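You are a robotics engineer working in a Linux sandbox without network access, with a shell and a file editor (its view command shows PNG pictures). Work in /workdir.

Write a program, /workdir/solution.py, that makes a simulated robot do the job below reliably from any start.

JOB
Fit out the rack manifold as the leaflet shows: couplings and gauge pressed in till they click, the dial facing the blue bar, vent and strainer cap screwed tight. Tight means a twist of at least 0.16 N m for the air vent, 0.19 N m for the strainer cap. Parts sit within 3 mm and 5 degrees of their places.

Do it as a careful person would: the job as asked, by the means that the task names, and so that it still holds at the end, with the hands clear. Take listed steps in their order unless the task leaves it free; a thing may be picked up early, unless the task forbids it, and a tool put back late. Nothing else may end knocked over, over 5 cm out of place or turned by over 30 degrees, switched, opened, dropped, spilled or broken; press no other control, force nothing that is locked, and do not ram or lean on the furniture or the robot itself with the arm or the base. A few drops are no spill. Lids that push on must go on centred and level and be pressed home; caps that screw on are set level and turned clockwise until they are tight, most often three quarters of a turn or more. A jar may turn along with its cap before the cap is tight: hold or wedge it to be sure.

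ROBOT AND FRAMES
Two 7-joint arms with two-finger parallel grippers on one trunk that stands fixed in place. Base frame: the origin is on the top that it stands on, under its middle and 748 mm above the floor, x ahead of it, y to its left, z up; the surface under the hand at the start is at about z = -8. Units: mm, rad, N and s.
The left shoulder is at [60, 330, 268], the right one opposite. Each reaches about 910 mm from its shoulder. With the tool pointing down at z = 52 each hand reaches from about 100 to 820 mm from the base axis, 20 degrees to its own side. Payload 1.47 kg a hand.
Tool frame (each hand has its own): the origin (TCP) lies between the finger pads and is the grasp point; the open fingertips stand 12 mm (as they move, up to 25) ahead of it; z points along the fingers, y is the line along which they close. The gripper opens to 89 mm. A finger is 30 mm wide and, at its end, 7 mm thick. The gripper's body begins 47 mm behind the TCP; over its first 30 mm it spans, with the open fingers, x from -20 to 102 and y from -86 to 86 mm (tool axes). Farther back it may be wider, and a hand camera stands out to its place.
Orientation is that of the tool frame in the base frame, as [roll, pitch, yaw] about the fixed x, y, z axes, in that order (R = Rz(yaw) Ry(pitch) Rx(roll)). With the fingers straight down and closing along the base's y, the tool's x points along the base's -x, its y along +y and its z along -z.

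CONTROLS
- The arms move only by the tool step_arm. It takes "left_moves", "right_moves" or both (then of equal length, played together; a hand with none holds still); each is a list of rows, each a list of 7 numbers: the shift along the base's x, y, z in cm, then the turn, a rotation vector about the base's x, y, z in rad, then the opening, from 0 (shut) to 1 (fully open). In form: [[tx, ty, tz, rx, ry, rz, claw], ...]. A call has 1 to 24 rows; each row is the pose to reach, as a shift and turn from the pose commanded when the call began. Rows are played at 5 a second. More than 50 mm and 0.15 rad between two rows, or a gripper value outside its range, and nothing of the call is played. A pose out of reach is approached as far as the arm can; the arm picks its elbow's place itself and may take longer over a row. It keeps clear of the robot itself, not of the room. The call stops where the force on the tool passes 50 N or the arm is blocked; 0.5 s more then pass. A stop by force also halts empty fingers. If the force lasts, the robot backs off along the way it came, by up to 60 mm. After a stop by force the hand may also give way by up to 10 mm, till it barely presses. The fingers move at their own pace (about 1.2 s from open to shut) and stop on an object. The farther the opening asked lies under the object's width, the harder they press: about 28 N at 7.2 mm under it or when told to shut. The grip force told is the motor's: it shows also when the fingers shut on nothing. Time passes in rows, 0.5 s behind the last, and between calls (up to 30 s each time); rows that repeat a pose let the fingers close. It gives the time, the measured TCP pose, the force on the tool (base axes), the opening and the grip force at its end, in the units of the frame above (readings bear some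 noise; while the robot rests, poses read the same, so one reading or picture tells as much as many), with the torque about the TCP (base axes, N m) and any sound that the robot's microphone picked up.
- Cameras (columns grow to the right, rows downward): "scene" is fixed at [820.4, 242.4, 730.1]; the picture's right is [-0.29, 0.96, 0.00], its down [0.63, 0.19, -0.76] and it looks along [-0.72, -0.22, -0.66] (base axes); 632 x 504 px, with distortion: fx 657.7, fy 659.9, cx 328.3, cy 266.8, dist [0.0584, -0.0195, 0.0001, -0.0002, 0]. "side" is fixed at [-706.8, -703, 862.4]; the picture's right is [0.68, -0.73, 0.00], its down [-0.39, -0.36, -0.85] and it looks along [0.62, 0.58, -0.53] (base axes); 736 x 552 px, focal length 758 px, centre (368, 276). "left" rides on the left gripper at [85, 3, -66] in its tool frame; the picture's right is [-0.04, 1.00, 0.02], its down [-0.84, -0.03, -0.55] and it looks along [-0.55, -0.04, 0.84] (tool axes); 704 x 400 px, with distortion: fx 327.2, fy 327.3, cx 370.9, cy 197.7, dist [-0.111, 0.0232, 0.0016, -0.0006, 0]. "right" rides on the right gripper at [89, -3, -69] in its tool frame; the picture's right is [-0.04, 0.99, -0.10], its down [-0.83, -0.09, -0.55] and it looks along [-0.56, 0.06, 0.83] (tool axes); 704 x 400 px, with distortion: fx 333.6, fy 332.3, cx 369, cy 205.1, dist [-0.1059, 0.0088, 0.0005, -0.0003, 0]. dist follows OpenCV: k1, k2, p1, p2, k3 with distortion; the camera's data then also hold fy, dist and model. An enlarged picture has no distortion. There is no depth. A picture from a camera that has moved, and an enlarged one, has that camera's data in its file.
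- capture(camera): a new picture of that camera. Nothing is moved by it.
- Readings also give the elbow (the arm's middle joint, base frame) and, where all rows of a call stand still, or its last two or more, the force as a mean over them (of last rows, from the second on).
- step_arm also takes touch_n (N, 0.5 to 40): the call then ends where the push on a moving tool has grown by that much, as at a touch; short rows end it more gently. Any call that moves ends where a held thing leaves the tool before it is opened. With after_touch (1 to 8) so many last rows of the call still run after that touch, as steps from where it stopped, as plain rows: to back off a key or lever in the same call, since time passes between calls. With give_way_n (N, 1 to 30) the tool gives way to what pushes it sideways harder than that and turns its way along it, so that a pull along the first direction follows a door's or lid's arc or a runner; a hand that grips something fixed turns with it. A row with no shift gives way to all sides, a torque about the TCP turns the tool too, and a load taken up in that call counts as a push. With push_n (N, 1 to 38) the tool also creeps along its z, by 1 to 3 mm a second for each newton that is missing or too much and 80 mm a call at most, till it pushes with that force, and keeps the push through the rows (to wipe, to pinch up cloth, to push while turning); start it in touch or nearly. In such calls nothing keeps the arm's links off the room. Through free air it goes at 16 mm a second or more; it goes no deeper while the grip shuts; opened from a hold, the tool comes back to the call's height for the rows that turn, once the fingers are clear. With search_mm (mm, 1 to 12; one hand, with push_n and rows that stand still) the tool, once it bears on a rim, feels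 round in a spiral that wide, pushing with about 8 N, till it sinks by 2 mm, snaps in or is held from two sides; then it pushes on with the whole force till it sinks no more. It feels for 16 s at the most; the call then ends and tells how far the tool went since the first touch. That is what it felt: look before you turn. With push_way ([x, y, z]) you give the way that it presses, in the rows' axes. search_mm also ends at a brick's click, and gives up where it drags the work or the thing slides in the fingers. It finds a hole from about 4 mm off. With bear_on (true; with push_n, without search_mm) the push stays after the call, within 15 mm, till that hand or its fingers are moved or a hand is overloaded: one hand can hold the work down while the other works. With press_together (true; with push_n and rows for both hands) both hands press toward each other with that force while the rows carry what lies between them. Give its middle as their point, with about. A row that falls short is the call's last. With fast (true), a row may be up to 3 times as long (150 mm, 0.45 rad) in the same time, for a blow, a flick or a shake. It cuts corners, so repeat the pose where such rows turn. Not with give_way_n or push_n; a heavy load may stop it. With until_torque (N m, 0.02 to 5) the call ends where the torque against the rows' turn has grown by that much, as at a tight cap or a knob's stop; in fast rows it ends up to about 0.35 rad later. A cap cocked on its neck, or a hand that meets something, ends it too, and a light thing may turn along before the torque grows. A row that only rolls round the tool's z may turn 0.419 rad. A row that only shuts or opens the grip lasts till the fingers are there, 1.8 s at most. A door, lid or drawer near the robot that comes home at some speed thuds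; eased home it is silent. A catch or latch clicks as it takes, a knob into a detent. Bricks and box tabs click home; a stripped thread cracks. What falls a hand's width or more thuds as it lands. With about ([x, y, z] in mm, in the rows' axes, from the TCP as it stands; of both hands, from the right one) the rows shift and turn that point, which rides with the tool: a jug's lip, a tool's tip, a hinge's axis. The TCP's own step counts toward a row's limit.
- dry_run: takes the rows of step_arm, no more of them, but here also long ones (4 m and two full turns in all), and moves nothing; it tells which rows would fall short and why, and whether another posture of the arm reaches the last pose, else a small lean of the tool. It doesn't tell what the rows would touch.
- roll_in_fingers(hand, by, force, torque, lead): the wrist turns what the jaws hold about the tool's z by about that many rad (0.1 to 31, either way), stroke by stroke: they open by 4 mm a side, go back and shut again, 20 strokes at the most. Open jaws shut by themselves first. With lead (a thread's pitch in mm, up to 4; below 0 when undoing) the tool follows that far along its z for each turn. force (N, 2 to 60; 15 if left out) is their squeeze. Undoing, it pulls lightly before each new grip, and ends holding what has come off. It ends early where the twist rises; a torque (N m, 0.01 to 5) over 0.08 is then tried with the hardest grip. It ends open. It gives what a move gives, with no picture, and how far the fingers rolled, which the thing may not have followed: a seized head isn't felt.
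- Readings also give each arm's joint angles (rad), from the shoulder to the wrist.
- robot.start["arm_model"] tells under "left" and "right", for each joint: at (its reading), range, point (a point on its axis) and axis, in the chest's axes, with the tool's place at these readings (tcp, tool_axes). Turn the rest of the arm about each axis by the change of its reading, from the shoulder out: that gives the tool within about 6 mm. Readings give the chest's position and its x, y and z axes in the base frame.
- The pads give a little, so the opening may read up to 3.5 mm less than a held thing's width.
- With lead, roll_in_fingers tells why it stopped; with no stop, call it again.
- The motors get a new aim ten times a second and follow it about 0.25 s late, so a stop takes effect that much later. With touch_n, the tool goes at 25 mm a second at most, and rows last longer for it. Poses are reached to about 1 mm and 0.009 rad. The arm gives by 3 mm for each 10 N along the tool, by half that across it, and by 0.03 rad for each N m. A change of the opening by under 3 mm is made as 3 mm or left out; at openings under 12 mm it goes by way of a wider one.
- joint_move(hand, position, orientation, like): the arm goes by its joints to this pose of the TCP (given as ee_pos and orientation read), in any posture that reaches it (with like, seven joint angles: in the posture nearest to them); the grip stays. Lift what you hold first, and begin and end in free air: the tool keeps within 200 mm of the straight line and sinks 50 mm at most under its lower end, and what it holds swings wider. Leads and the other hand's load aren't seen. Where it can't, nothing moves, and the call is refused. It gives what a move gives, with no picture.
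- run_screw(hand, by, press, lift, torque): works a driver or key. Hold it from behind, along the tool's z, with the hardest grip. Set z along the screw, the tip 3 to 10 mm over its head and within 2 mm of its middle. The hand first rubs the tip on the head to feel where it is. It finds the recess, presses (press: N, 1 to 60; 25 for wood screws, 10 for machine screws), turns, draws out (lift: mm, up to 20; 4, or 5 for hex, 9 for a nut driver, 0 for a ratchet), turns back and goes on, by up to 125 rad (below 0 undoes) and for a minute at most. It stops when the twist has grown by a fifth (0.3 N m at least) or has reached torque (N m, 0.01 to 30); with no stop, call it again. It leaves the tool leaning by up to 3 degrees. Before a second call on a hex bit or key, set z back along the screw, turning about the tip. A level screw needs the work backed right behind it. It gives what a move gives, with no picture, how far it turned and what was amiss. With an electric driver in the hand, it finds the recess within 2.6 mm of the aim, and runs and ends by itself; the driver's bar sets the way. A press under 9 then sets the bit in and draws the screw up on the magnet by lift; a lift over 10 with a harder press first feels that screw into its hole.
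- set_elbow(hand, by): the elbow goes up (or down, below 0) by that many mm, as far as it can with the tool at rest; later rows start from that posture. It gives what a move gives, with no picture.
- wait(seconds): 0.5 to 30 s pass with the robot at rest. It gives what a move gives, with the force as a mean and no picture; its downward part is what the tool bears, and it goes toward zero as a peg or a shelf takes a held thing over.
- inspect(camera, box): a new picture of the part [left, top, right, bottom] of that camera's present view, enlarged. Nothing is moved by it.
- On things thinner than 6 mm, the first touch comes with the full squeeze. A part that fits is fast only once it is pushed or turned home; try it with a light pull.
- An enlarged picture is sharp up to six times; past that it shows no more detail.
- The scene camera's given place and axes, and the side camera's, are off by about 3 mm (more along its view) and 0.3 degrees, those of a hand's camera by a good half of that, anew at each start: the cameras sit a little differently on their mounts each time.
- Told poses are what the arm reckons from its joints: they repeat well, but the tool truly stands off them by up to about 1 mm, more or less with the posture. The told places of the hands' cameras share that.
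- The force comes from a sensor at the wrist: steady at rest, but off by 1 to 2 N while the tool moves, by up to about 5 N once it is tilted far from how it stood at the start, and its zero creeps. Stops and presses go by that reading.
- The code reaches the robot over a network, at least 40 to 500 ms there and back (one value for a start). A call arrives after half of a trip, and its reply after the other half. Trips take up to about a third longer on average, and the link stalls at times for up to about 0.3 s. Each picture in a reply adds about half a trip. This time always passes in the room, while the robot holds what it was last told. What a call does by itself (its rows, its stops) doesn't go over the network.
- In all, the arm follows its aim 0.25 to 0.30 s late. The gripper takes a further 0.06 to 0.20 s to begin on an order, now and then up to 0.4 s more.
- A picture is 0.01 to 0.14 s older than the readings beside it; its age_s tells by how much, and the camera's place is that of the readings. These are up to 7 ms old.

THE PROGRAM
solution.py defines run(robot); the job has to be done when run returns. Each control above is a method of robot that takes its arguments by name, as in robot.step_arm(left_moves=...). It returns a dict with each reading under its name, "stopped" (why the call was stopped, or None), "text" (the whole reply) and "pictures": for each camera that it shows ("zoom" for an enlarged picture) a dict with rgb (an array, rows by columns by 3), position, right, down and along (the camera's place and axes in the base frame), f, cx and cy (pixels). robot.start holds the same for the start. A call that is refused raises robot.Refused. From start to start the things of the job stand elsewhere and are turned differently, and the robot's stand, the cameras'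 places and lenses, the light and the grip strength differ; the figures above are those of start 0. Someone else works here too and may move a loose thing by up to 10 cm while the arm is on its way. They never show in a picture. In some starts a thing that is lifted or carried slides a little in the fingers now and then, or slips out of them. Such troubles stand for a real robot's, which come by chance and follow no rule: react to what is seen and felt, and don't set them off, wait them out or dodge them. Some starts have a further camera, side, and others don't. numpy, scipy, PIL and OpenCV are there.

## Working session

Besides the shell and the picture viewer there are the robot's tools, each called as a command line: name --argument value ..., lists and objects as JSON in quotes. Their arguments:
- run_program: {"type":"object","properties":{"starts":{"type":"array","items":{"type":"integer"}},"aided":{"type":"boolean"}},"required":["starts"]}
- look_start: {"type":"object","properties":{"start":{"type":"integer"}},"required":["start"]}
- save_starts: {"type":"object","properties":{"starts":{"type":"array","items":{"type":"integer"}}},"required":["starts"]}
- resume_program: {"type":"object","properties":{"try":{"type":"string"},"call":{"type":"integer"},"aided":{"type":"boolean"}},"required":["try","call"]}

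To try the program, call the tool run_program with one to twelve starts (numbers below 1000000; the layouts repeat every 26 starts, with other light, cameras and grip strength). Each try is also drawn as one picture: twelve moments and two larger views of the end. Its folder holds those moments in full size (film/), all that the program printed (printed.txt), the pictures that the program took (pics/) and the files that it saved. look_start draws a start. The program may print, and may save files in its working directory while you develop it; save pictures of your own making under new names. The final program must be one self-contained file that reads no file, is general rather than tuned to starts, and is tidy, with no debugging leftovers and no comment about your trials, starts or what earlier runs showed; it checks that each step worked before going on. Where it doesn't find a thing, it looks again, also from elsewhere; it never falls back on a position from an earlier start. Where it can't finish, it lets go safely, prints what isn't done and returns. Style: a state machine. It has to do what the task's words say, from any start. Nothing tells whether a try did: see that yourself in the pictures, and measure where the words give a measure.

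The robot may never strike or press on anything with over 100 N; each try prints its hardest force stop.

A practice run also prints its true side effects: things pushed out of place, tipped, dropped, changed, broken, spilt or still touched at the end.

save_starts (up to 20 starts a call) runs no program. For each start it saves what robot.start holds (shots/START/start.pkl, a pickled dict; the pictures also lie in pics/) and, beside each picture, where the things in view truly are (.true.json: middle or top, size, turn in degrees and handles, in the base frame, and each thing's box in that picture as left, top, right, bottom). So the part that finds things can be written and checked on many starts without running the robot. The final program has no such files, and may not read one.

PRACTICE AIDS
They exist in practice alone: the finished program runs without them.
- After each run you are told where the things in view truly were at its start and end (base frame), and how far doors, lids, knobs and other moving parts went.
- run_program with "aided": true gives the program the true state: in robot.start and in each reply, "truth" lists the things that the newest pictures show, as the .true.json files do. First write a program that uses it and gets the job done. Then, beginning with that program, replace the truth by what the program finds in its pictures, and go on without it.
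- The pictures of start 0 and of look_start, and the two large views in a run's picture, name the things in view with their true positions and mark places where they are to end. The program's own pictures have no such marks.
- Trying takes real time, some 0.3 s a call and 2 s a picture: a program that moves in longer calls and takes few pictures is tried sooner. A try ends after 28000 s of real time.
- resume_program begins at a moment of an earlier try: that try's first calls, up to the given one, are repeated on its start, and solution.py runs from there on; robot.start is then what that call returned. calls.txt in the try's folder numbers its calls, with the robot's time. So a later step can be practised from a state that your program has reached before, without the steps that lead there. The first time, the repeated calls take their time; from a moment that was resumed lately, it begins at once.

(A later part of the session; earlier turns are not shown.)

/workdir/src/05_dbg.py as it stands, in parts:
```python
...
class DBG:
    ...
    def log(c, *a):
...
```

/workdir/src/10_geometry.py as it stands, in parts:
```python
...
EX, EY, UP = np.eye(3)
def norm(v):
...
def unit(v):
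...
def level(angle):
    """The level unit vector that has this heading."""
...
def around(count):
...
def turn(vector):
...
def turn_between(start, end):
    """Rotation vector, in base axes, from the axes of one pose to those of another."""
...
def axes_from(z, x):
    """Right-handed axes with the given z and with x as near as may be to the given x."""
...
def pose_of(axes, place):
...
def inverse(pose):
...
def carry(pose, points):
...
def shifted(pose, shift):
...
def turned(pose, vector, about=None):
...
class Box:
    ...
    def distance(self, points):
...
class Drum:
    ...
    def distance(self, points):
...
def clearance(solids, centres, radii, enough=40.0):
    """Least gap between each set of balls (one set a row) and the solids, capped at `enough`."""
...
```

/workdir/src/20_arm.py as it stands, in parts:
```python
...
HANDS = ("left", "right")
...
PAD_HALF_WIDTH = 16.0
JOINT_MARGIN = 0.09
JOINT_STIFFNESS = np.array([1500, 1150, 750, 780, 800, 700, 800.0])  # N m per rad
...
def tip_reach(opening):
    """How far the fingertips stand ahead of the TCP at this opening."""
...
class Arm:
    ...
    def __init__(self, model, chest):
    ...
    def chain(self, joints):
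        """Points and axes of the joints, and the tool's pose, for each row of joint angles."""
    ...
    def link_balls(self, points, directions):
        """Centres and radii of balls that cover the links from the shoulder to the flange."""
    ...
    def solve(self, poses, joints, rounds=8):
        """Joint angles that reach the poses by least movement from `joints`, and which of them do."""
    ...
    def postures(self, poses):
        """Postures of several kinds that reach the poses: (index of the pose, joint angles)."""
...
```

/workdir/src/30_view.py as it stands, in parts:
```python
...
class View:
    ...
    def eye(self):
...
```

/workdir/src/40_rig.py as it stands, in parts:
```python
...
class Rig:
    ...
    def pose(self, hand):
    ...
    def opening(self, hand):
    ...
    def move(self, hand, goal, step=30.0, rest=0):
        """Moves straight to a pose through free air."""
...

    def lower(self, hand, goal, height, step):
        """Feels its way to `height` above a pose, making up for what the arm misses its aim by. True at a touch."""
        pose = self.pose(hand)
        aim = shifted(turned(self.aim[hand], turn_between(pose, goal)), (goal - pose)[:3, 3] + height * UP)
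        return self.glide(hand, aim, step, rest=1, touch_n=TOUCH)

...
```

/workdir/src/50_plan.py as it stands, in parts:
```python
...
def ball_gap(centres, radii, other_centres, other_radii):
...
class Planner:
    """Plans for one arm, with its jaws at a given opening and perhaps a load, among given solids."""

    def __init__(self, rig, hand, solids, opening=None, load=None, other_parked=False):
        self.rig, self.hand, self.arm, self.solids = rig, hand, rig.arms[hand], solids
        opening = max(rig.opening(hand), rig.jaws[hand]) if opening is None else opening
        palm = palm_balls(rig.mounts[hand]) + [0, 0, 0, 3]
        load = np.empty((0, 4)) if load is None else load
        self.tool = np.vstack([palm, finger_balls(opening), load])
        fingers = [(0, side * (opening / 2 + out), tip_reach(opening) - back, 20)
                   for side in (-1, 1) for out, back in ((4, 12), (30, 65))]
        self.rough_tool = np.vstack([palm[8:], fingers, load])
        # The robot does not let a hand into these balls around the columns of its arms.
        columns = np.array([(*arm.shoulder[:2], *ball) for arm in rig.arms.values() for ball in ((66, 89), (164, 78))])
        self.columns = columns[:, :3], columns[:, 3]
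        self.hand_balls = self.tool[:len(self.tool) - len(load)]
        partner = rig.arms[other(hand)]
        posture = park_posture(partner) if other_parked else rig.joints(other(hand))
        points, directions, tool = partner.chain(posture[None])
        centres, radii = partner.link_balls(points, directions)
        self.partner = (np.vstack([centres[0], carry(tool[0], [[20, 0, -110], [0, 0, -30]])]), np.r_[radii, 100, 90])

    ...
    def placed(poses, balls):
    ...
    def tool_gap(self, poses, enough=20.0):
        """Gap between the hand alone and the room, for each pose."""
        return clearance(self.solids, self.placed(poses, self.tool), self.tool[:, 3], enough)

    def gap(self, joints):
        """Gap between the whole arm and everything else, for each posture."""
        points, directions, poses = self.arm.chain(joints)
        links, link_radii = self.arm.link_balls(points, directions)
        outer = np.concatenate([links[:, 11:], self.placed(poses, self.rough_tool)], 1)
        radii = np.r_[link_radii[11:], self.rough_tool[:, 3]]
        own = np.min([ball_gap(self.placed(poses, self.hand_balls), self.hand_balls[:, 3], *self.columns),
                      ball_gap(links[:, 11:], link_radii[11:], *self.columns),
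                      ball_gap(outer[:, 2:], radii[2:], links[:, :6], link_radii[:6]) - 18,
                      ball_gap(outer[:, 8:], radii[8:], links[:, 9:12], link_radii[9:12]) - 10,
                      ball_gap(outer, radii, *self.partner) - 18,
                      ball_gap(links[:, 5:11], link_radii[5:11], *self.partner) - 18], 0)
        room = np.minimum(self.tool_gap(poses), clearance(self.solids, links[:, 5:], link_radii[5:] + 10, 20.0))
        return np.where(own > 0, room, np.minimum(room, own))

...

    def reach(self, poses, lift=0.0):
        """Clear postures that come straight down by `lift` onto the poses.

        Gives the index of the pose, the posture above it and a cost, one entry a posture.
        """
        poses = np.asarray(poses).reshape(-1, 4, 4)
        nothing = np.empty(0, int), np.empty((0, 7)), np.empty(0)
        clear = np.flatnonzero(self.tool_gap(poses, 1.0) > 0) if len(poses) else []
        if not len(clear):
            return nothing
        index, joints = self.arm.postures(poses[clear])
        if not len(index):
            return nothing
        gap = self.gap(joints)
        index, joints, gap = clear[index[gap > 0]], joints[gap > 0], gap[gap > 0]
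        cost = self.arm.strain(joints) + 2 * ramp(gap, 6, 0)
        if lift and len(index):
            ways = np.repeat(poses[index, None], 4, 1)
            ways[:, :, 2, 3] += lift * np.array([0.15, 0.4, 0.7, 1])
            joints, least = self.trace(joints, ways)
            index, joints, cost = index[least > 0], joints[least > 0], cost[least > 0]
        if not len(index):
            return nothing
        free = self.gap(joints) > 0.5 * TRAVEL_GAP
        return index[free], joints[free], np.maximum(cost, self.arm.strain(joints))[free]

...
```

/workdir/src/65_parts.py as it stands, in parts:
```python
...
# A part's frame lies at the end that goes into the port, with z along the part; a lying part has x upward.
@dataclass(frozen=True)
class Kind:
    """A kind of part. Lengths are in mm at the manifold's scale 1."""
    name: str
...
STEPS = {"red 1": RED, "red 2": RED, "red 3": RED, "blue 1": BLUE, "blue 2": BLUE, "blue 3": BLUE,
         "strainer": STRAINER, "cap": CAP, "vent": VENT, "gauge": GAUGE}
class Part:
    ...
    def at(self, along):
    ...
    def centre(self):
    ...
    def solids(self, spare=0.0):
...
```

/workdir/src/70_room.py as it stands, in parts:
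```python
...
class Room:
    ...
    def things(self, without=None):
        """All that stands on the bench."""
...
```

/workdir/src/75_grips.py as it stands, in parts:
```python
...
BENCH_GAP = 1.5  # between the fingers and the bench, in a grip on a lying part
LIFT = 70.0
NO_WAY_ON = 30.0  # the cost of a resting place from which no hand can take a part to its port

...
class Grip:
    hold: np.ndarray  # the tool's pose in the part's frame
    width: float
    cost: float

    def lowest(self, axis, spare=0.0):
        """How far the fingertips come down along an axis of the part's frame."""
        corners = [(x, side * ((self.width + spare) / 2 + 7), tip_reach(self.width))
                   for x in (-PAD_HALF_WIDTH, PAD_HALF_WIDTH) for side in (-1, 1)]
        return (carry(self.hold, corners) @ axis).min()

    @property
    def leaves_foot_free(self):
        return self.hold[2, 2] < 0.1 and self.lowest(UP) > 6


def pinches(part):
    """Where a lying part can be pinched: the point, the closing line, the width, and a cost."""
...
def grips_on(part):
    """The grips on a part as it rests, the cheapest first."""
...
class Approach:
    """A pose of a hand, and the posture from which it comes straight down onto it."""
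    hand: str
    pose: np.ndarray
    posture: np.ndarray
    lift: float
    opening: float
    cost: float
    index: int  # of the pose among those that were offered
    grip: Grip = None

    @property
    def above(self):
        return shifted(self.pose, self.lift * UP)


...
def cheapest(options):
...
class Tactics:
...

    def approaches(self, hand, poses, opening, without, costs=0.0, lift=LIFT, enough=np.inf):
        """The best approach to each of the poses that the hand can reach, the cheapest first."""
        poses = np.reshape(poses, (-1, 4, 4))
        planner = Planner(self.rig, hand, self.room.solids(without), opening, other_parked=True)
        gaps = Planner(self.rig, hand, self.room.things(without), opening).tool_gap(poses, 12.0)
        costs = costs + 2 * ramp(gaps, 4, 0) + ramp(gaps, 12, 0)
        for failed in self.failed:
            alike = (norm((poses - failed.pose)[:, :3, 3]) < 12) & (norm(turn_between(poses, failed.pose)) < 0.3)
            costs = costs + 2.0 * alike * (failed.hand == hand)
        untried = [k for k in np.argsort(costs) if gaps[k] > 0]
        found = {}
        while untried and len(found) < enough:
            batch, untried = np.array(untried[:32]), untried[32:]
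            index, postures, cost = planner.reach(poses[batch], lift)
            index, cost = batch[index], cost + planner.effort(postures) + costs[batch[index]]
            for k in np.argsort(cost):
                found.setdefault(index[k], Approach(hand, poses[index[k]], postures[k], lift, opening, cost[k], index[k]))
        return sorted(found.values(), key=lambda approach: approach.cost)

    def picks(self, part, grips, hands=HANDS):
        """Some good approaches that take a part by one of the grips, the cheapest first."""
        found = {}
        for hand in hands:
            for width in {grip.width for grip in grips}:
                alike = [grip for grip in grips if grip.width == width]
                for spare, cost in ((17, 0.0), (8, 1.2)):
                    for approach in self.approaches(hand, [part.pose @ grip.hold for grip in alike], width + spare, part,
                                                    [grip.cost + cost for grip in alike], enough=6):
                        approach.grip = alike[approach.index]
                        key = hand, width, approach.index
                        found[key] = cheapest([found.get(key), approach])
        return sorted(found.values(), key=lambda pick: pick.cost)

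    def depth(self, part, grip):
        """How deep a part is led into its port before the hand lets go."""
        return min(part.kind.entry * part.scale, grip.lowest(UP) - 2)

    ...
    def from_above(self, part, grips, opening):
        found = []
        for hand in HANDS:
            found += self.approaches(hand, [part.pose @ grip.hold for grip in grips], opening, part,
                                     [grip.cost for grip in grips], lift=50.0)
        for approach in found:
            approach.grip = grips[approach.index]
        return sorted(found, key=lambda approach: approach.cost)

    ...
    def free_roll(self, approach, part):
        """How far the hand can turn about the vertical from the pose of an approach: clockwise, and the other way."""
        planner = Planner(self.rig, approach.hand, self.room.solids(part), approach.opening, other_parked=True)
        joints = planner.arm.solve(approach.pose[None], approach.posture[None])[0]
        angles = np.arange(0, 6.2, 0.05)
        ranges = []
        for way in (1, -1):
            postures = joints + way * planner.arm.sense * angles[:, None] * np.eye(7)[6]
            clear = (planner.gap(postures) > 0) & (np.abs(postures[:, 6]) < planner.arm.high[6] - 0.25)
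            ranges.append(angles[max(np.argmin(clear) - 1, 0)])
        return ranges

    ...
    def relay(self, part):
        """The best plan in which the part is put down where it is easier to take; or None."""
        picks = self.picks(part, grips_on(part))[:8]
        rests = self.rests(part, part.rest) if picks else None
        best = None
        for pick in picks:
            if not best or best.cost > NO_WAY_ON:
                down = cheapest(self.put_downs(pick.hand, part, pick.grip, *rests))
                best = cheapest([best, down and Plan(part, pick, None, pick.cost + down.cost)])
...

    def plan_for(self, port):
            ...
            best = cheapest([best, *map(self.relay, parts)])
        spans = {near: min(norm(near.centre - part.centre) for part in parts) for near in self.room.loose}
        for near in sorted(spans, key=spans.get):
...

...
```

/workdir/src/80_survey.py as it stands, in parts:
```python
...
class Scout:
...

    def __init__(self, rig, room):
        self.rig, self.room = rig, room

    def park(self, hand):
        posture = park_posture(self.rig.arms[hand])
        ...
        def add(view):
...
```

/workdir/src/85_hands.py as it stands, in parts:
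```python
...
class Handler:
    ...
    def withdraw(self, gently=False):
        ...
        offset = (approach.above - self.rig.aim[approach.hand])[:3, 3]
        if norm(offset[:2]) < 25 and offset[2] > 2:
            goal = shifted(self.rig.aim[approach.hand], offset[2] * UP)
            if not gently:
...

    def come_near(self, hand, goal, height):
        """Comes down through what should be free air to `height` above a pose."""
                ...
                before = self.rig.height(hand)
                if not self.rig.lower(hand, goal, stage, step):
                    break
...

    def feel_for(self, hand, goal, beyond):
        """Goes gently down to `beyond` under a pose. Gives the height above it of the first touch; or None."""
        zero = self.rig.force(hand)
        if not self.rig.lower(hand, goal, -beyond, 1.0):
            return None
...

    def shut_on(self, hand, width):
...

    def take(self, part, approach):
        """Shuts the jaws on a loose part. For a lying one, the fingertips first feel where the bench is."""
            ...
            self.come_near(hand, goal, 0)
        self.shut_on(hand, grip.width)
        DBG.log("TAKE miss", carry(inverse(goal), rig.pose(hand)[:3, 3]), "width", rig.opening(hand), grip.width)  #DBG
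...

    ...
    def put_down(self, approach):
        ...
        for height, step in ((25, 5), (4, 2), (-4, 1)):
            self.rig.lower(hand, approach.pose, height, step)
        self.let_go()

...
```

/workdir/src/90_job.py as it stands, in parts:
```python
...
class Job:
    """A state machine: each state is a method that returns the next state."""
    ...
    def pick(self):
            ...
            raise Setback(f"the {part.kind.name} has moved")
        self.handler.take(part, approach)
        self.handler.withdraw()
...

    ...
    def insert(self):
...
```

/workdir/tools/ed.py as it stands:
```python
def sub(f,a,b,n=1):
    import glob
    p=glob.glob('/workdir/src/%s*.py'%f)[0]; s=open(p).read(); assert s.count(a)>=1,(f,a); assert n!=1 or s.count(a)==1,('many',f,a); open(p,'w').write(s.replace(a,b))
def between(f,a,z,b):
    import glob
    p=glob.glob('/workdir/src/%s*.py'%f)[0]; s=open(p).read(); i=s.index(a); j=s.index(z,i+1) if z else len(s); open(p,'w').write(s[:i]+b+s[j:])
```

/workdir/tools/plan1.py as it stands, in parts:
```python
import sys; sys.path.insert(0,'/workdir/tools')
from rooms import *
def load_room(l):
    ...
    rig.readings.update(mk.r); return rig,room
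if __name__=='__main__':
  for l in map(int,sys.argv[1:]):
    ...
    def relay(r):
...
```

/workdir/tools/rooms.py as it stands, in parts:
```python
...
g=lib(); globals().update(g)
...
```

View /workdir/view/m1.png

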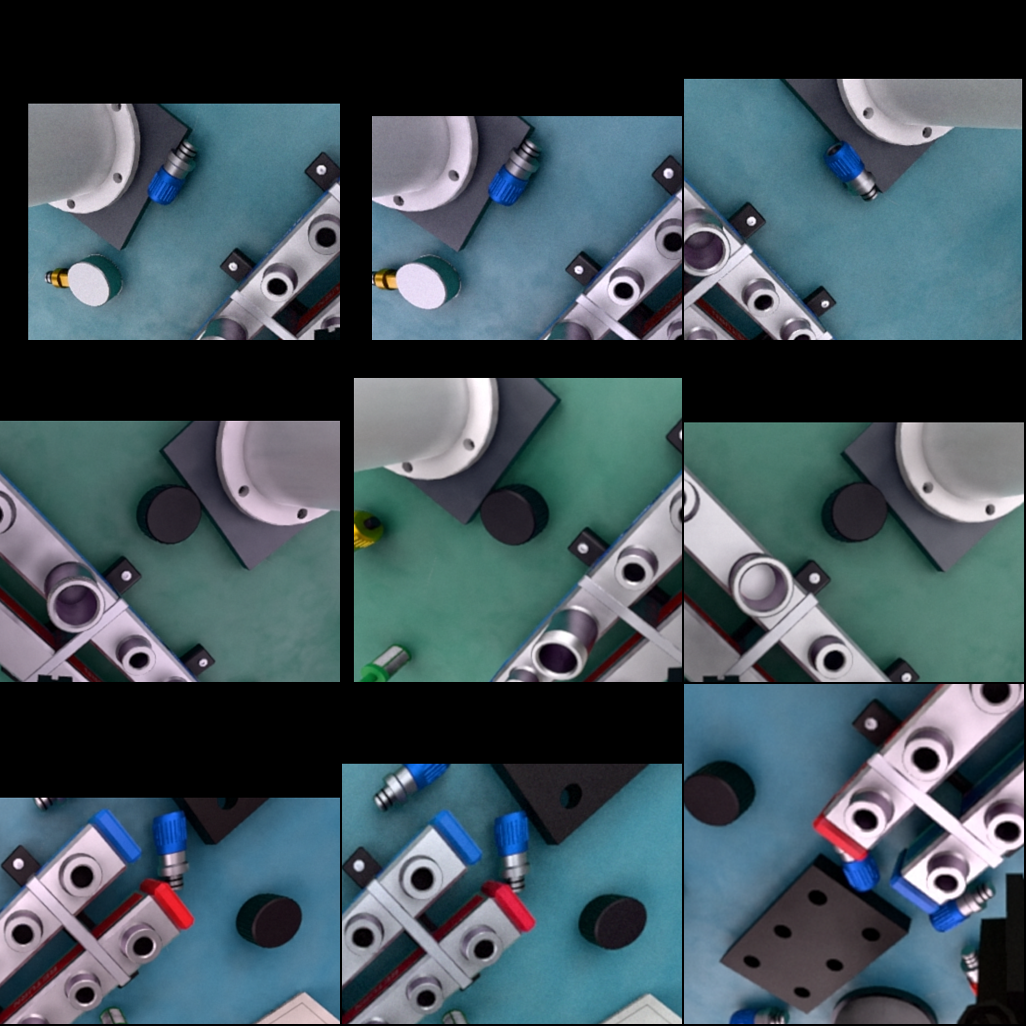

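```bash
cd /workdir/tools && cat > why2.py <<'E'
import sys; sys.path.insert(0,'/workdir/tools')
from plan1 import *
def parts_of_gap(self,joints):
    points, directions, poses = self.arm.chain(joints)
    links, link_radii = self.arm.link_balls(points, directions)
    outer = np.concatenate([links[:, 11:], self.placed(poses, self.rough_tool)], 1)
    radii = np.r_[link_radii[11:], self.rough_tool[:, 3]]
    return np.array([ball_gap(self.placed(poses, self.hand_balls), self.hand_balls[:, 3], *self.columns),ball_gap(links[:, 11:], link_radii[11:], *self.columns),
                  ball_gap(outer[:, 2:], radii[2:], links[:, :6], link_radii[:6]) - 18,
                  ball_gap(outer[:, 8:], radii[8:], links[:, 9:12], link_radii[9:12]) - 10,
                  ball_gap(outer, radii, *self.partner) - 18,
                  ball_gap(links[:, 5:11], link_radii[5:11], *self.partner) - 18,self.tool_gap(poses), clearance(self.solids, links[:, 5:], link_radii[5:] + 10, 50.0)]).T
def report(rig,room,p,poses,w):
    for h in HANDS:
        P=Planner(rig,h,room.solids(p),w,other_parked=True); poses=np.array(poses); tg=P.tool_gap(poses)
        g['JOINT_MARGIN']=-0.3; idx,q=P.arm.postures(poses); g['JOINT_MARGIN']=.09
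        if not len(idx): print(h,'no ik'); continue
        G=np.c_[parts_of_gap(P,q),(P.arm.room(q)-.09)*100]; seen=set()
        for k in np.argsort(-G.min(1)):
            if idx[k] in seen: continue
            up=P.arm.solve(shifted(poses[idx[k]],40*UP)[None],q[k][None])[0]
            seen.add(idx[k]); print('  ',h[0],idx[k],poses[idx[k]][:3,2],G[k].round(),parts_of_gap(P,up)[0].round())
            if len(seen)>2: break
if __name__=='__main__':
  print('col,col links,shoulder,forearm,partner,partner2,tool,links,joint')
  for l,c in ((1,(147,-301)),(17,(166,-354)),(24,(218,-29))):
    rig,room=load_room(l); p=min(room.loose,key=lambda p:norm(p.centre[:2]-c)); room.loose=[p]; print(l,p.kind.name,p.centre)
    gs=grips_on(p)
    for w in {x.width for x in gs}:
        poses=np.array([p.pose@x.hold for x in gs if x.width==w]); P=Planner(rig,'left',room.solids(p),w+8); tg=P.tool_gap(poses); print(' w',w,tg.max(),(tg>0).sum())
        if tg.max()<0:
            B=P.placed(poses[[tg.argmax()]],P.tool)[0]
            for i,s in enumerate(P.solids):
                d=s.distance(B)-P.tool[:,3]
                if d.min()<0: print('    hit',i,type(s).__name__,d.min(),P.tool[d.argmin()])
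        if tg.max()>-3: report(rig,room,p,poses[tg>-3],w+8)
E
python3 why2.py
```

```text
col,col links,shoulder,forearm,partner,partner2,tool,links,joint
1 blue coupling [ 147.35 -301.41    2.18]
 w 22.413561862467613 3.767752806429951 77
   l 104 [-0.02 -0.9  -0.43] [ -3. 131. 181. 198.  90. 219.   4.  27.   3.] [-13. 139. 176. 197.  66. 221.  20.  43.]
   l 100 [-0.05 -0.83 -0.56] [ -4. 127. 184. 117.  79. 250.   4.  -0.  79.] [-14. 128. 172. 123.  55. 259.  20.  12.]
   l 77 [ 0.08 -0.9  -0.44] [ -4. 120. 195.  84.  74. 180.   2.   1.  45.] [-18. 128. 188.  90.  46. 194.  20.  15.]
   r 104 [-0.02 -0.9  -0.43] [ -3. 134.  87. 195. 268. 259.   3.  26.  34.] [-13. 141.  64. 191. 270. 295.  20.  43.]
   r 100 [-0.05 -0.83 -0.56] [ -4. 116.  76. 197. 294. 297.   4.  50.  27.] [-14. 128.  53. 192. 286. 358.  20.  50.]
   r 77 [ 0.08 -0.9  -0.44] [ -4. 120.  57. 183. 283. 346.   2.   1.  16.] [-18. 128.  22. 174. 271. 348.  20.  22.]
 w 55.41701763243139 -1.7385651825134438 0
    hit 7 Drum -1.2291184872918848 [ 91.66   2.54 -80.76  24.  ]
    hit 26 Drum -1.7385651825134438 [-42.   0. -94.  26.]
   l 0 [-0.57 -0.05 -0.82] [-25.  96. 251. 179.  45. 127.  -2.  18.  61.] [-28. 104. 251. 176.  12. 132.  -1.  23.]
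   r 0 [-0.57 -0.05 -0.82] [-33.  79.  37. 199. 481. 468.  -8.  50. -15.] [-33. 102.   3. 196. 482. 477.  -8.  50.]
17 strainer cap [ 165.67 -354.13    2.48]
 w 45.266996249594875 8.7681673338056 23
   l 17 [-0.34 -0.34 -0.88] [-12.  67. 243. 198.  33. 172.  -1.  50. 110.] [-18.  79. 242. 199.  -2. 169.  19.  50.]
   l 6 [-0.18 -0.08 -0.98] [-16.  31. 291. 195.   8. 232.   7.  36.  64.] [-17.  51. 291. 194.   0. 233.  11.  36.]
   l 16 [-0.44 -0.18 -0.88] [-20.  79. 258. 195.  32. 145.   2.  50.  93.] [-20.  94. 258. 192.  -3. 150.   5.  50.]
   r 20 [-0.18  0.44 -0.88] [ -9.  70.  29. 130. 610. 567.  -2.  50.  -3.] [-18.  82.  -8. 118. 604. 541.  18.  50.]
   r 17 [-0.34 -0.34 -0.88] [-12.  67.  15. 123. 398. 296.  -1.  50.  34.] [-18.  80. -12. 113. 389. 303.  20.  50.]
   r 11 [-0.14  0.14 -0.98] [-14.  31.   2. 112. 503. 624.   4.  28.   6.] [-18.  51.  13.  97. 496. 633.  10.  37.]
24 blue coupling [217.51 -28.7    4.9 ]
 w 58.40220305873947 -7.881257664609375 0
    hit 9 Box -6.797728850903635 [ -7.    42.7  -26.62   8.5 ]
    hit 10 Box -6.080064235402034 [-13.    36.4    3.38   3.5 ]
    hit 11 Box -7.881257664609375 [  7.    42.7  -26.62   8.5 ]
 w 23.620928138785164 -2.1101405823482224 0
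    hit 2 Box -1.1580335257777818 [   0.    0. -147.   49.]
    hit 15 Box -2.1101405823482224 [  0.    41.81 -36.53  11.  ]
    hit 30 Box -0.8592248627543184 [-13.   -19.01  15.47   3.3 ]
   l 3 [ 0.69  0.21 -0.69] [133. 120. 173. 193. 115. 235.  -2.  16.  76.] [135. 129. 165. 193. 117. 248.   1.  21.]
   l 2 [ 0.69  0.21 -0.69] [121. 120. 173. 193. 115. 235.  -2.  16.  50.] [121. 129. 165. 193. 117. 248.   6.  21.]
   l 1 [ 0.57  0.05 -0.82] [166. 169. 183. 192. 163. 330.  -3.  16.   1.] [172. 178. 180. 193. 160. 338.  -9.  25.]
   r 2 [ 0.69  0.21 -0.69] [121.  53.  64. 115. 290. 239.  -2.  10.  33.] [121.  70.  64. 114. 277. 255.   6.  10.]
   r 3 [ 0.69  0.21 -0.69] [133. 116.  99. 197. 254. 326.  -2.  17.  19.] [135. 115.  82. 198. 266. 396.   3.  21.]
   r 1 [ 0.57  0.05 -0.82] [166. 138. 119. 193. 246. 319.  -2.  17.  31.] [172. 151. 117. 199. 236. 388.  -9.  26.]
```

```bash
cd /workdir && grep -h "BENCH error" runs/029_start2/log.txt runs/030_start5/log.txt | awk '{printf "%s ", $NF}'; echo; cat > /tmp/e.py <<'E'
import sys; sys.path.insert(0,'/workdir/tools')
from ed import *
sub('40','''    def lower(self, hand, goal, height, step):
        """Feels its way to `height` above a pose, making up for what the arm misses its aim by. True at a touch."""
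        pose = self.pose(hand)
        aim = shifted(turned(self.aim[hand], turn_between(pose, goal)), (goal - pose)[:3, 3] + height * UP)''',
'''    def lower(self, hand, goal, offset, step):
        """Feels its way to an offset from a pose, making up for what the arm misses its aim by. True at a touch."""
        pose = self.pose(hand)
        aim = shifted(turned(self.aim[hand], turn_between(pose, goal)), (goal - pose)[:3, 3] + offset)''')
between('50','    def reach','        nothing =','''    def reach(self, poses, lifts=None):
        """Clear postures for the poses; with `lifts`, those from which the hand comes straight down these shifts.

        Gives the index of the pose, the posture and a cost, one entry a posture.
        """
        poses = np.asarray(poses).reshape(-1, 4, 4)
''')
sub('50','''        if lift and len(index):''','''        if lifts is not None and len(index):''')
sub('50','''            ways[:, :, 2, 3] += lift * np.array([0.15, 0.4, 0.7, 1])''','''            ways[:, :, :3, 3] += lifts[index, None] * np.array([[0.15], [0.4], [0.7], [1]])''')
sub('75','''    cost: float

    def lowest''','''    cost: float
    way_out: np.ndarray = None  # in the part's frame; straight up if there is none

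    def lowest''')
sub('75','''@dataclass
class Approach:
    """A pose of a hand, and the posture from which it comes straight down onto it."""''','''def odd_grips(part, count=2500):
    """Grips of all sorts, for a part that is hemmed in. They are good enough to take it to a freer place."""
    up, grips = part.pose[2, :3], []
    if part.rest == "lying":
        options = pinches(part)
    else:
        options = [(along * part.scale * UP, level(angle + np.pi / 2), width * part.scale, 0)
                   for along, width in part.kind.side_grips for angle in around(2 if part.kind.head else 48)]
    for pick, roll, lean, aside, inset, side, slant in np.random.default_rng(0).uniform(-1, 1, (count, 7)):
        point, line, width, _ = options[int(abs(pick) * len(options))]
        roll *= 0.4 * (part.rest == "lying" and not part.kind.head)
        line = np.sign(side) * turn(roll * UP) @ line
        down = unit(line * (line @ up) - up)
        way = turn(1.25 * lean * line) @ down
        axes = axes_from(way, np.cross(line, way))
        hold = pose_of(axes, point - axes @ [12 * aside, 0, tip_reach(width) - 9 - 5.5 * inset])
        cost = 2 + 2 * abs(line @ up) + 0.5 * (lean ** 2 + aside ** 2 - inset)
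        grips.append(Grip(hold, width, cost, -turn(abs(slant) * lean * line) @ down))
    return grips


@dataclass
class Approach:
    """A pose of a hand, and the posture from which it comes straight down onto it."""''')
sub('75','''    lift: float
    opening''','''    lift: np.ndarray  # the shift from the pose to where the hand is in that posture
    opening''')
sub('75','''        return shifted(self.pose, self.lift * UP)
''','''        return shifted(self.pose, self.lift)

    @property
    def way_up(self):
        """The hand's shift for each mm that it rises."""
        return self.lift / self.lift[2]
''')
sub('75','''costs=0.0, lift=LIFT, enough=np.inf):''','''costs=0.0, lifts=LIFT * UP, enough=np.inf):''')
sub('75','''        gaps = Planner(self.rig, hand, self.room.things(without), opening).tool_gap(poses, 12.0)
''','''        gaps = Planner(self.rig, hand, self.room.things(without), opening).tool_gap(poses, 12.0)
        lifts = np.broadcast_to(lifts, (len(poses), 3))
''')
sub('75','planner.reach(poses[batch], lift)','planner.reach(poses[batch], lifts[batch])')
sub('75','''            for k in np.argsort(cost):
                found.setdefault(index[k], Approach(hand, poses[index[k]], postures[k], lift, opening, cost[k], index[k]))''',
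'''            for row in np.argsort(cost):
                k = index[row]
                found.setdefault(k, Approach(hand, poses[k], postures[row], lifts[k], opening, cost[row], k))''')
sub('75','''                for spare, cost in ((17, 0.0), (8, 1.2)):
                    for approach in self.approaches(hand, [part.pose @ grip.hold for grip in alike], width + spare, part,
                                                    [grip.cost + cost for grip in alike], enough=6):''',
'''                poses = [part.pose @ grip.hold for grip in alike]
                lifts = [LIFT * (UP if grip.way_out is None else part.pose[:3, :3] @ grip.way_out) for grip in alike]
                for spare, cost in ((17, 0.0), (8, 1.2)):
                    costs = [grip.cost + cost for grip in alike]
                    for approach in self.approaches(hand, poses, width + spare, part, costs, lifts, enough=6):''')
sub('75','''[grip.cost for grip in grips], lift=50.0)''','''[grip.cost for grip in grips], 50 * UP)''')
sub('75','''        picks = self.picks(part, grips_on(part))[:8]
''','''        picks = self.picks(part, grips_on(part))
        if not picks or picks[0].cost > 6:
            picks += self.picks(part, odd_grips(part))
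        picks = sorted(picks, key=lambda pick: pick.cost)[:8]
''')
sub('50','''        return clearance(self.solids, self.placed(poses, self.tool), self.tool[:, 3], enough)
''','''        return clearance(self.solids, self.placed(poses, self.tool), self.tool[:, 3], enough)

    def column_gap(self, poses):
        return ball_gap(self.placed(poses, self.hand_balls), self.hand_balls[:, 3], *self.columns)
''')
sub('50','''np.min([ball_gap(self.placed(poses, self.hand_balls), self.hand_balls[:, 3], *self.columns),
                      ball_gap(links''','''np.min([self.column_gap(poses), ball_gap(links''')
sub('75','''        lifts = np.broadcast_to(''','''        gaps = np.minimum(gaps, planner.column_gap(poses))
        lifts = np.broadcast_to(''')
sub('85','''        if norm(offset[:2]) < 25 and offset[2] > 2:
            goal = shifted(self.rig.aim[approach.hand], offset[2] * UP)''','''        if norm(offset - offset[2] * approach.way_up) < 25 and offset[2] > 2:
            goal = shifted(self.rig.aim[approach.hand], offset[2] * approach.way_up)''')
sub('85','def come_near(self, hand, goal, height):','def come_near(self, hand, goal, height, way_up=UP):')
sub('85','self.rig.lower(hand, goal, stage, step)','self.rig.lower(hand, goal, stage * way_up, step)')
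sub('85','self.rig.lower(hand, goal, -beyond, 1.0)','self.rig.lower(hand, goal, -beyond * UP, 1.0)')
between('85','    def take(','        self.shut_on(hand, grip.width)','''    def take(self, part, approach, exactly):
        """Shuts the jaws on a loose part. To take a lying one exactly, the fingertips first feel for the bench."""
        rig, hand, grip = self.rig, approach.hand, approach.grip
        goal = part.pose @ grip.hold
        rig.move(hand, shifted(goal, approach.lift))
        if exactly and part.rest == "lying":
            spare = part.centre[2] - self.room.bench + Grip(grip.hold, rig.opening(hand), 0).lowest(EX)
            self.come_near(hand, goal, 4 - spare)
            error = self.feel_for(hand, shifted(goal, -spare * UP), 4.0)
            DBG.log("BENCH error", error)  #DBG
            rig.lower(hand, goal, (error or 0) * UP, 2)
        else:
            self.come_near(hand, goal, 0, approach.way_up)
''')
sub('85','self.rig.lower(hand, approach.pose, height, step)','self.rig.lower(hand, approach.pose, height * UP, step)')
sub('90','self.handler.take(part, approach)','self.handler.take(part, approach, exactly=bool(self.plan.port))')
E
python3 /tmp/e.py && python3 tools/build.py; export OMP_NUM_THREADS=1 OPENBLAS_NUM_THREADS=1; cd tools; (python3 plan1.py 1 24  > /tmp/p1.txt 2>&1 &) ; python3 plan1.py 17 8; sleep 20; cat /tmp/p1.txt
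```

```text
-0.34 -0.63 -0.75 -1.54 -0.54 -0.28 -0.51 -0.96 -0.85 -0.64 -0.43 0.4 -0.52 -0.78 -0.65 -0.91 -0.79 2.03 -1.01 -0.68 -0.09 -1.15 
HEMMED strainer cap [ 165.67 -354.13    2.48] [inf inf]
HEMMED blue coupling [ 360.59 -280.28    1.45] [5.09 5.09]
17 55s (13s) r2 l3 R(red)r3/24>r2 l2 l6 R(blu)l3/24>r2 r4 R(str)l5/45>r2 R(air)r2/28>r2 R(gau)r2/21>l2
HEMMED red coupling [305.59 -25.05   3.15] [4.17 4.17]
8 50s (16s) r2 R(red)r3/24>l2 R(red)r6/58>l2 l2 l4 R(blu)r2/58>l2 l3 l1 r2 r1
HEMMED blue coupling [ 147.35 -301.41    2.18] [inf inf]
1 51s (14s) l2 r2 r2 l2 R(blu)r2/22>r2 NONE(blue 3 [ 147. -301.    2.]) r3 r3 r2 R(gau)r3/45>r2
HEMMED blue coupling [217.51 -28.7    4.9 ] [inf inf]
24 53s (17s) r2 r3 r4 r4 r4 R(str)r0/45>NONE(blue 3 [218. -29.   5.]) l2 l1 l3 R(gau)l2/48>l2
```

```bash
cd /workdir/tools && cat > why3.py <<'E'
from why2 import *
for l,c in ((1,(147,-301)),(24,(218,-29))):
    rig,room=load_room(l); p=min(room.loose,key=lambda p:norm(p.centre[:2]-c)); room.loose=[p]; print(l,p.kind.name,p.centre,p.pose[:3,2],carry(inverse(room.manifold.pose),[p.at(0),p.at(54)])/room.manifold.scale)
    gs=odd_grips(p,6000)
    for w in {x.width for x in gs}:
        G=[x for x in gs if x.width==w]
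        poses=np.array([p.pose@x.hold for x in G]); P=Planner(rig,'left',room.solids(p),w+8); tg=np.minimum(P.tool_gap(poses),P.column_gap(poses)); print(' w',w,tg.max(),(tg>0).sum())
        for k in np.argsort(-tg)[:4]:
            B=P.placed(poses[[k]],P.tool)[0]; print('   ',k,poses[k][:3,2],poses[k][:3,1],G[k].hold[:3,3],P.column_gap(poses[[k]]))
            for i,s in enumerate(P.solids):
                d=s.distance(B)-P.tool[:,3]
                if d.min()<0: print('       hit',i,type(s).__name__,d.min().round(1),P.tool[d.argmin()])
        if tg.max()>0: report(rig,room,p,poses[tg>0],w+8)
E
python3 why3.py
```

```text
1 blue coupling [ 147.35 -301.41    2.18] [ 0.09 -1.    0.  ] [[ -19.33 -152.57   10.9 ]
 [  33.95 -143.74   10.9 ]]
 w 22.413561862467613 -2.1216523192335783 0
    4708 [ 0.03 -0.91 -0.41] [-0.99 -0.09  0.12] [12.72 -1.52 -3.78] [-1.6]
       hit 34 Box -2.1 [-13.   -18.41  21.47   3.3 ]
    3587 [ 0.03 -0.9  -0.44] [-0.99 -0.09  0.1 ] [12.93 -1.32 -8.38] [0.07]
       hit 34 Box -2.1 [-13.   -18.41  21.47   3.3 ]
    3028 [-0.21 -0.81 -0.54] [-0.88 -0.08  0.46] [19.25 -9.98  5.7 ] [-2.77]
       hit 34 Box -2.1 [-13.   -18.41  21.47   3.3 ]
    705 [-0.2  -0.81 -0.55] [-0.89 -0.08  0.44] [18.34 -8.96 -0.67] [-0.8]
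       hit 34 Box -2.8 [-13.   -18.41  21.47   3.3 ]
 w 55.41701763243139 -6.898771872731928 0
    45 [-0.23 -0.02 -0.97] [ 0.09 -1.    0.  ] [ 13.41 -22.49  27.71] [-6.9]
       hit 26 Drum -4.3 [ 91.66   2.54 -80.76  24.  ]
    932 [-0.27 -0.02 -0.96] [ 0.09 -1.    0.  ] [ 14.32 -21.48  27.71] [-3.15]
       hit 26 Drum -8.1 [ 91.66   2.54 -80.76  24.  ]
    1062 [-0.21 -0.02 -0.98] [ 0.09 -1.    0.  ] [ 12.95 -22.95  27.71] [-9.21]
       hit 26 Drum -2.0 [ 91.66   2.54 -80.76  24.  ]
    1255 [-0.28 -0.02 -0.96] [ 0.09 -1.    0.  ] [ 13.12 -17.19  27.71] [-7.17]
       hit 26 Drum -9.7 [ 91.66   2.54 -80.76  24.  ]
24 blue coupling [217.51 -28.7    4.9 ] [-1.   -0.08  0.  ] [[-145.79   32.51   10.9 ]
 [-175.64  -12.48   10.9 ]]
 w 58.40220305873947 -5.921722270286668 0
    797 [ 0.08 -0.9  -0.42] [-1.   -0.08  0.  ] [17.67 15.11 29.2 ] [98.47]
       hit 11 Box -3.1 [ 13.   -36.4   16.28   3.3 ]
       hit 30 Box -5.9 [-13.    36.4   10.38   3.3 ]
    199 [-0.01  0.13 -0.99] [1.   0.08 0.  ] [18.87 13.8  29.2 ] [192.4]
       hit 11 Box -0.2 [-13.    36.4  -17.62   3.5 ]
       hit 30 Box -6.1 [  0.   -36.4   16.28   3.3 ]
    349 [ 0.07 -0.83 -0.55] [-1.   -0.08  0.  ] [15.07 13.72 29.2 ] [113.56]
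       hit 11 Box -4.7 [ 13.   -36.4   16.28   3.3 ]
       hit 30 Box -6.7 [-13.    36.4   10.38   3.3 ]
    704 [-0.03  0.38 -0.93] [-1.   -0.08  0.  ] [18.23 10.06 29.2 ] [143.97]
       hit 11 Box -6.2 [ 13.   -36.4  -17.62   3.5 ]
       hit 13 Box -0.5 [ 94.21  -2.2  -82.91  24.  ]
       hit 17 Box -2.7 [ 94.21  -2.2  -82.91  24.  ]
       hit 24 Drum -6.8 [ 94.21  -2.2  -82.91  24.  ]
       hit 25 Drum -4.8 [ 94.21  -2.2  -82.91  24.  ]
       hit 30 Box -5.7 [ 0.   36.4  16.28  3.3 ]
 w 23.620928138785164 -0.5773754042354282 0
    2260 [ 0.05  0.03 -1.  ] [-0.08  1.    0.03] [19.69 -0.52 32.07] [182.85]
       hit 30 Box -0.6 [13.   19.01 15.47  3.3 ]
    4364 [ 0.57 -0.05 -0.82] [ 0.08 -0.99  0.12] [21.94  2.61 37.58] [178.92]
       hit 11 Box -1.2 [13.   19.01 21.37  3.3 ]
       hit 30 Box -1.2 [-13.   -19.01   8.47   3.5 ]
    2061 [ 0.48 -0.04 -0.87] [-0.08  0.99 -0.09] [19.63  1.78 37.2 ] [180.96]
       hit 11 Box -1.5 [-13.   -19.01  21.37   3.3 ]
       hit 30 Box -1.4 [13.   19.01  8.47  3.5 ]
    3419 [ 0.48 -0.06 -0.88] [-0.08  0.99 -0.12] [20.43  2.42 36.3 ] [182.63]
       hit 11 Box -1.6 [-13.   -19.01  21.37   3.3 ]
       hit 30 Box -1.2 [13.   19.01  8.47  3.5 ]
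```

```bash
cd /workdir && cat > /tmp/e.py <<'E'
import sys; sys.path.insert(0,'/workdir/tools')
from ed import *
between('75','def odd_grips','@dataclass\nclass Approach','''def varied_grips(part, pinch, numbers):
    """Holds around a pinch, their ways out and their costs: one for each row of eight numbers from -1 to 1."""
    (point, line, width), up = pinch, part.pose[2, :3]
    roll, skew, lean, slant, side, *place = numbers.T[..., None]
    down = unit(line * (line @ up) - up)
    rolls = 0 if part.kind.head else 0.5 if part.rest == "lying" else np.pi
    frames = turn(rolls * roll * UP) @ turn(0.4 * skew * down) @ axes_from(down, np.cross(line, down))
    holds = np.tile(np.eye(4), (len(numbers), 1, 1))
    holds[:, :3, :3] = frames @ turn(1.3 * lean * EY) @ turn(np.pi * (side > 0) * UP)
    on_pad = np.hstack(place) * [12, 2.5, 5.5] + [0, 0, tip_reach(width) - 9]
    holds[:, :3, 3] = point - (holds[:, :3, :3] @ on_pad[..., None])[..., 0]
    costs = 2 + 2 * np.abs(frames[:, :, 1] @ up) + 0.5 * (lean ** 2 + skew ** 2 + place[0] ** 2 + place[2])[:, 0]
    return holds, -(frames @ turn(np.abs(slant) * lean * EY))[:, :, 2], costs


''')
sub('75','''    def depth(self''','''    def odd_grips(self, part):
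        """Grips on a part that is hemmed in, found by trial. They are good enough to take it to a freer place."""
        kind, grips, chance = part.kind, [], np.random.default_rng(len(self.failed))
        places = [(along, EY, width) for along, width in kind.side_grips]
        places += [(kind.length / 2, UP, kind.length)] if part.rest == "lying" and not kind.head else []
        for along, line, width in places:
            pinch = along * part.scale * UP, line, width * part.scale
            planner = Planner(self.rig, HANDS[0], self.room.solids(), pinch[2] + LEAST_SPARE)
            numbers = chance.uniform(-1, 1, (500, 8))
            for spread in (0.3, 0.2, 0.1, 0.05, 0):
                holds, ways, costs = varied_grips(part, pinch, numbers)
                poses = np.repeat(holds[:, None], 4, 1)
                poses[:, :, :3, 3] += ways[:, None] * [[0], [12], [30], [55]]
                poses = part.pose @ poses.reshape(-1, 4, 4)
                gaps = np.minimum(planner.tool_gap(poses, 2.5), planner.column_gap(poses)).reshape(-1, 4).min(1)
                best = np.argsort(costs / 4 - gaps)[:25]
                numbers = np.clip(numbers[best].repeat(8, 0) + chance.normal(0, spread, (200, 8)), -1, 1)
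            grips += [Grip(holds[k], pinch[2], costs[k] + 2.5 - gaps[k], ways[k]) for k in best if gaps[k] > 0]
            DBG.log("ODD", along, gaps[best[[0, -1]]])  #DBG
        return grips

    def depth(self''')
sub('75','self.picks(part, odd_grips(part))','self.picks(part, self.odd_grips(part))')
sub('75','((17, 0.0), (8, 1.2))','((17, 0.0), (LEAST_SPARE, 1.2))')
sub('75','LIFT = 70.0\n','LEAST_SPARE = 8.0  # by which the jaws are opened wider than a part\nLIFT = 70.0\n')
E
python3 /tmp/e.py && python3 tools/build.py; export OMP_NUM_THREADS=1 OPENBLAS_NUM_THREADS=1; cd tools; (python3 plan1.py 1  > /tmp/p1.txt 2>&1 &) ; python3 plan1.py 24 17; cat /tmp/p1.txt
```

```text
HEMMED blue coupling [217.51 -28.7    4.9 ] [inf inf]
ODD 41 [-0.25 -0.78]
ODD 34 [ 0.62 -0.39]
ODD 48 [-1.49 -2.71]
ODD 25 [ 0.43 -0.17]
ODD 15 [0.36 0.08]
ODD 8 [-1.96 -2.67]
ODD 26.95 [1.16 0.69]
24 48s (13s) r2 r3 r4 r4 r4 R(blu)r8/58>l3 l2 l1 l3 R(gau)l2/48>l2
HEMMED strainer cap [ 165.67 -354.13    2.48] [inf inf]
HEMMED blue coupling [ 360.59 -280.28    1.45] [5.09 5.09]
ODD 18 [2.5  1.46]
ODD 11 [ 2.5  -1.15]
17 38s (9s) r2 l3 R(red)r3/24>r2 l2 l6 R(blu)l3/24>r2 r4 R(str)l3/45>r2 R(air)r2/28>r2 R(gau)r2/21>l2
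HEMMED blue coupling [ 147.35 -301.41    2.18] [inf inf]
ODD 41 [-4.93 -6.33]
ODD 34 [-4.84 -6.32]
ODD 48 [-6.14 -7.5 ]
ODD 25 [-3.58 -4.64]
ODD 15 [-2.52 -3.52]
ODD 8 [ 0.18 -0.86]
ODD 26.95 [-5.69 -8.2 ]
ODD 41 [-4.91 -5.82]
ODD 34 [-5.12 -5.62]
ODD 48 [-5.65 -7.17]
ODD 25 [-4.08 -5.09]
ODD 15 [-2.52 -3.44]
ODD 8 [ 0.18 -0.86]
ODD 26.95 [-5.11 -8.04]
1 49s (13s) l2 r2 r2 l2 R(blu)r2/22>r2 NONE(blue 3 [ 147. -301.    2.]) r3 r3 r2 R(gau)r3/45>r2
```

```bash
cd /workdir && cat > /tmp/e.py <<'E'
import sys; sys.path.insert(0,'/workdir/tools')
from ed import *
sub('50','load=None, other_parked=False):','load=None, other_parked=False, leeway=0.0):')
sub('50','''        # The robot does not let a hand into these balls around the columns of its arms.
''','''        # The robot lets a hand a few mm at most into these balls around the columns of its arms.
''')
sub('50','columns[:, :3], columns[:, 3]','columns[:, :3], columns[:, 3] - leeway')
sub('75','''    def __init__(self, rig, room):
        self.rig, self.room = rig, room
        self.failed = []
''','''    def __init__(self, rig, room, failed=(), leeway=0.0):
        self.rig, self.room, self.failed, self.leeway = rig, room, list(failed), leeway

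    def planner(self, hand, opening, without=None):
        return Planner(self.rig, hand, self.room.solids(without), opening, other_parked=True, leeway=self.leeway)
''')
sub('75','Planner(self.rig, hand, self.room.solids(without), opening, other_parked=True)\n','self.planner(hand, opening, without)\n')
sub('75','Planner(self.rig, HANDS[0], self.room.solids(), pinch[2] + LEAST_SPARE)','self.planner(HANDS[0], pinch[2] + LEAST_SPARE)')
sub('75','Planner(self.rig, approach.hand, self.room.solids(part), approach.opening, other_parked=True)','self.planner(approach.hand, approach.opening, part)')
sub('75','''        spans = {near''','''        for leeway in (5, 10):
            best = best or cheapest(map(Tactics(self.rig, self.room, self.failed, leeway).relay, parts))
        spans = {near''')
E
python3 /tmp/e.py && python3 tools/build.py; export OMP_NUM_THREADS=1 OPENBLAS_NUM_THREADS=1; cd tools; python3 plan1.py 1 | tail -9; cd ..; cat > exp/e22.py <<'E'
_hem=Tactics.will_be_hemmed_in
Tactics.will_be_hemmed_in=lambda s,p: min(norm(p.centre[:2]-c) for c in ((147,-301),(166,-354),(218,-29)))<15
_ch=Job.choose
def choose(s):
    if not hasattr(s,'tgt'): s.tgt=s.to_move_early[0]; s.c0=s.tgt.centre.copy()
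    near=[p for p in s.room.loose if p.kind is s.tgt.kind and norm(p.centre-s.c0)<40]
    if not near or sum(s.attempts.values())>8: return s.finish
    s.port=next(p for p,k in STEPS.items() if k is s.tgt.kind); s.attempts[s.port]+=1
    for lw in (0,5,10):
        s.plan=Tactics(s.rig,s.room,s.tactics.failed,lw).relay(near[0])
        if s.plan: break
    s.part=s.plan.part; DBG.log('PLAN',lw,s.plan.pick.hand,s.plan.pick.cost,s.plan.pick.grip.hold[:3].round(2).tolist(),s.plan.pick.opening,s.plan.pick.lift)
    return s.pick
Job.choose=choose
E
python3 tools/build.py exp/e22.py
```

```text
ODD 26.95 [-5.11 -8.04]
ODD 41 [-2.26 -3.56]
ODD 34 [-2.71 -3.34]
ODD 48 [-3.84 -4.43]
ODD 25 [-1.16 -2.28]
ODD 15 [-0.07 -1.73]
ODD 8 [2.09 1.57]
ODD 26.95 [-3.93 -6.13]
1 47s (9s) l2 r2 r2 l2 R(blu)r2/22>r2 R(blu)l8/22>r4 r3 r3 r2 R(gau)r3/45>r2
```

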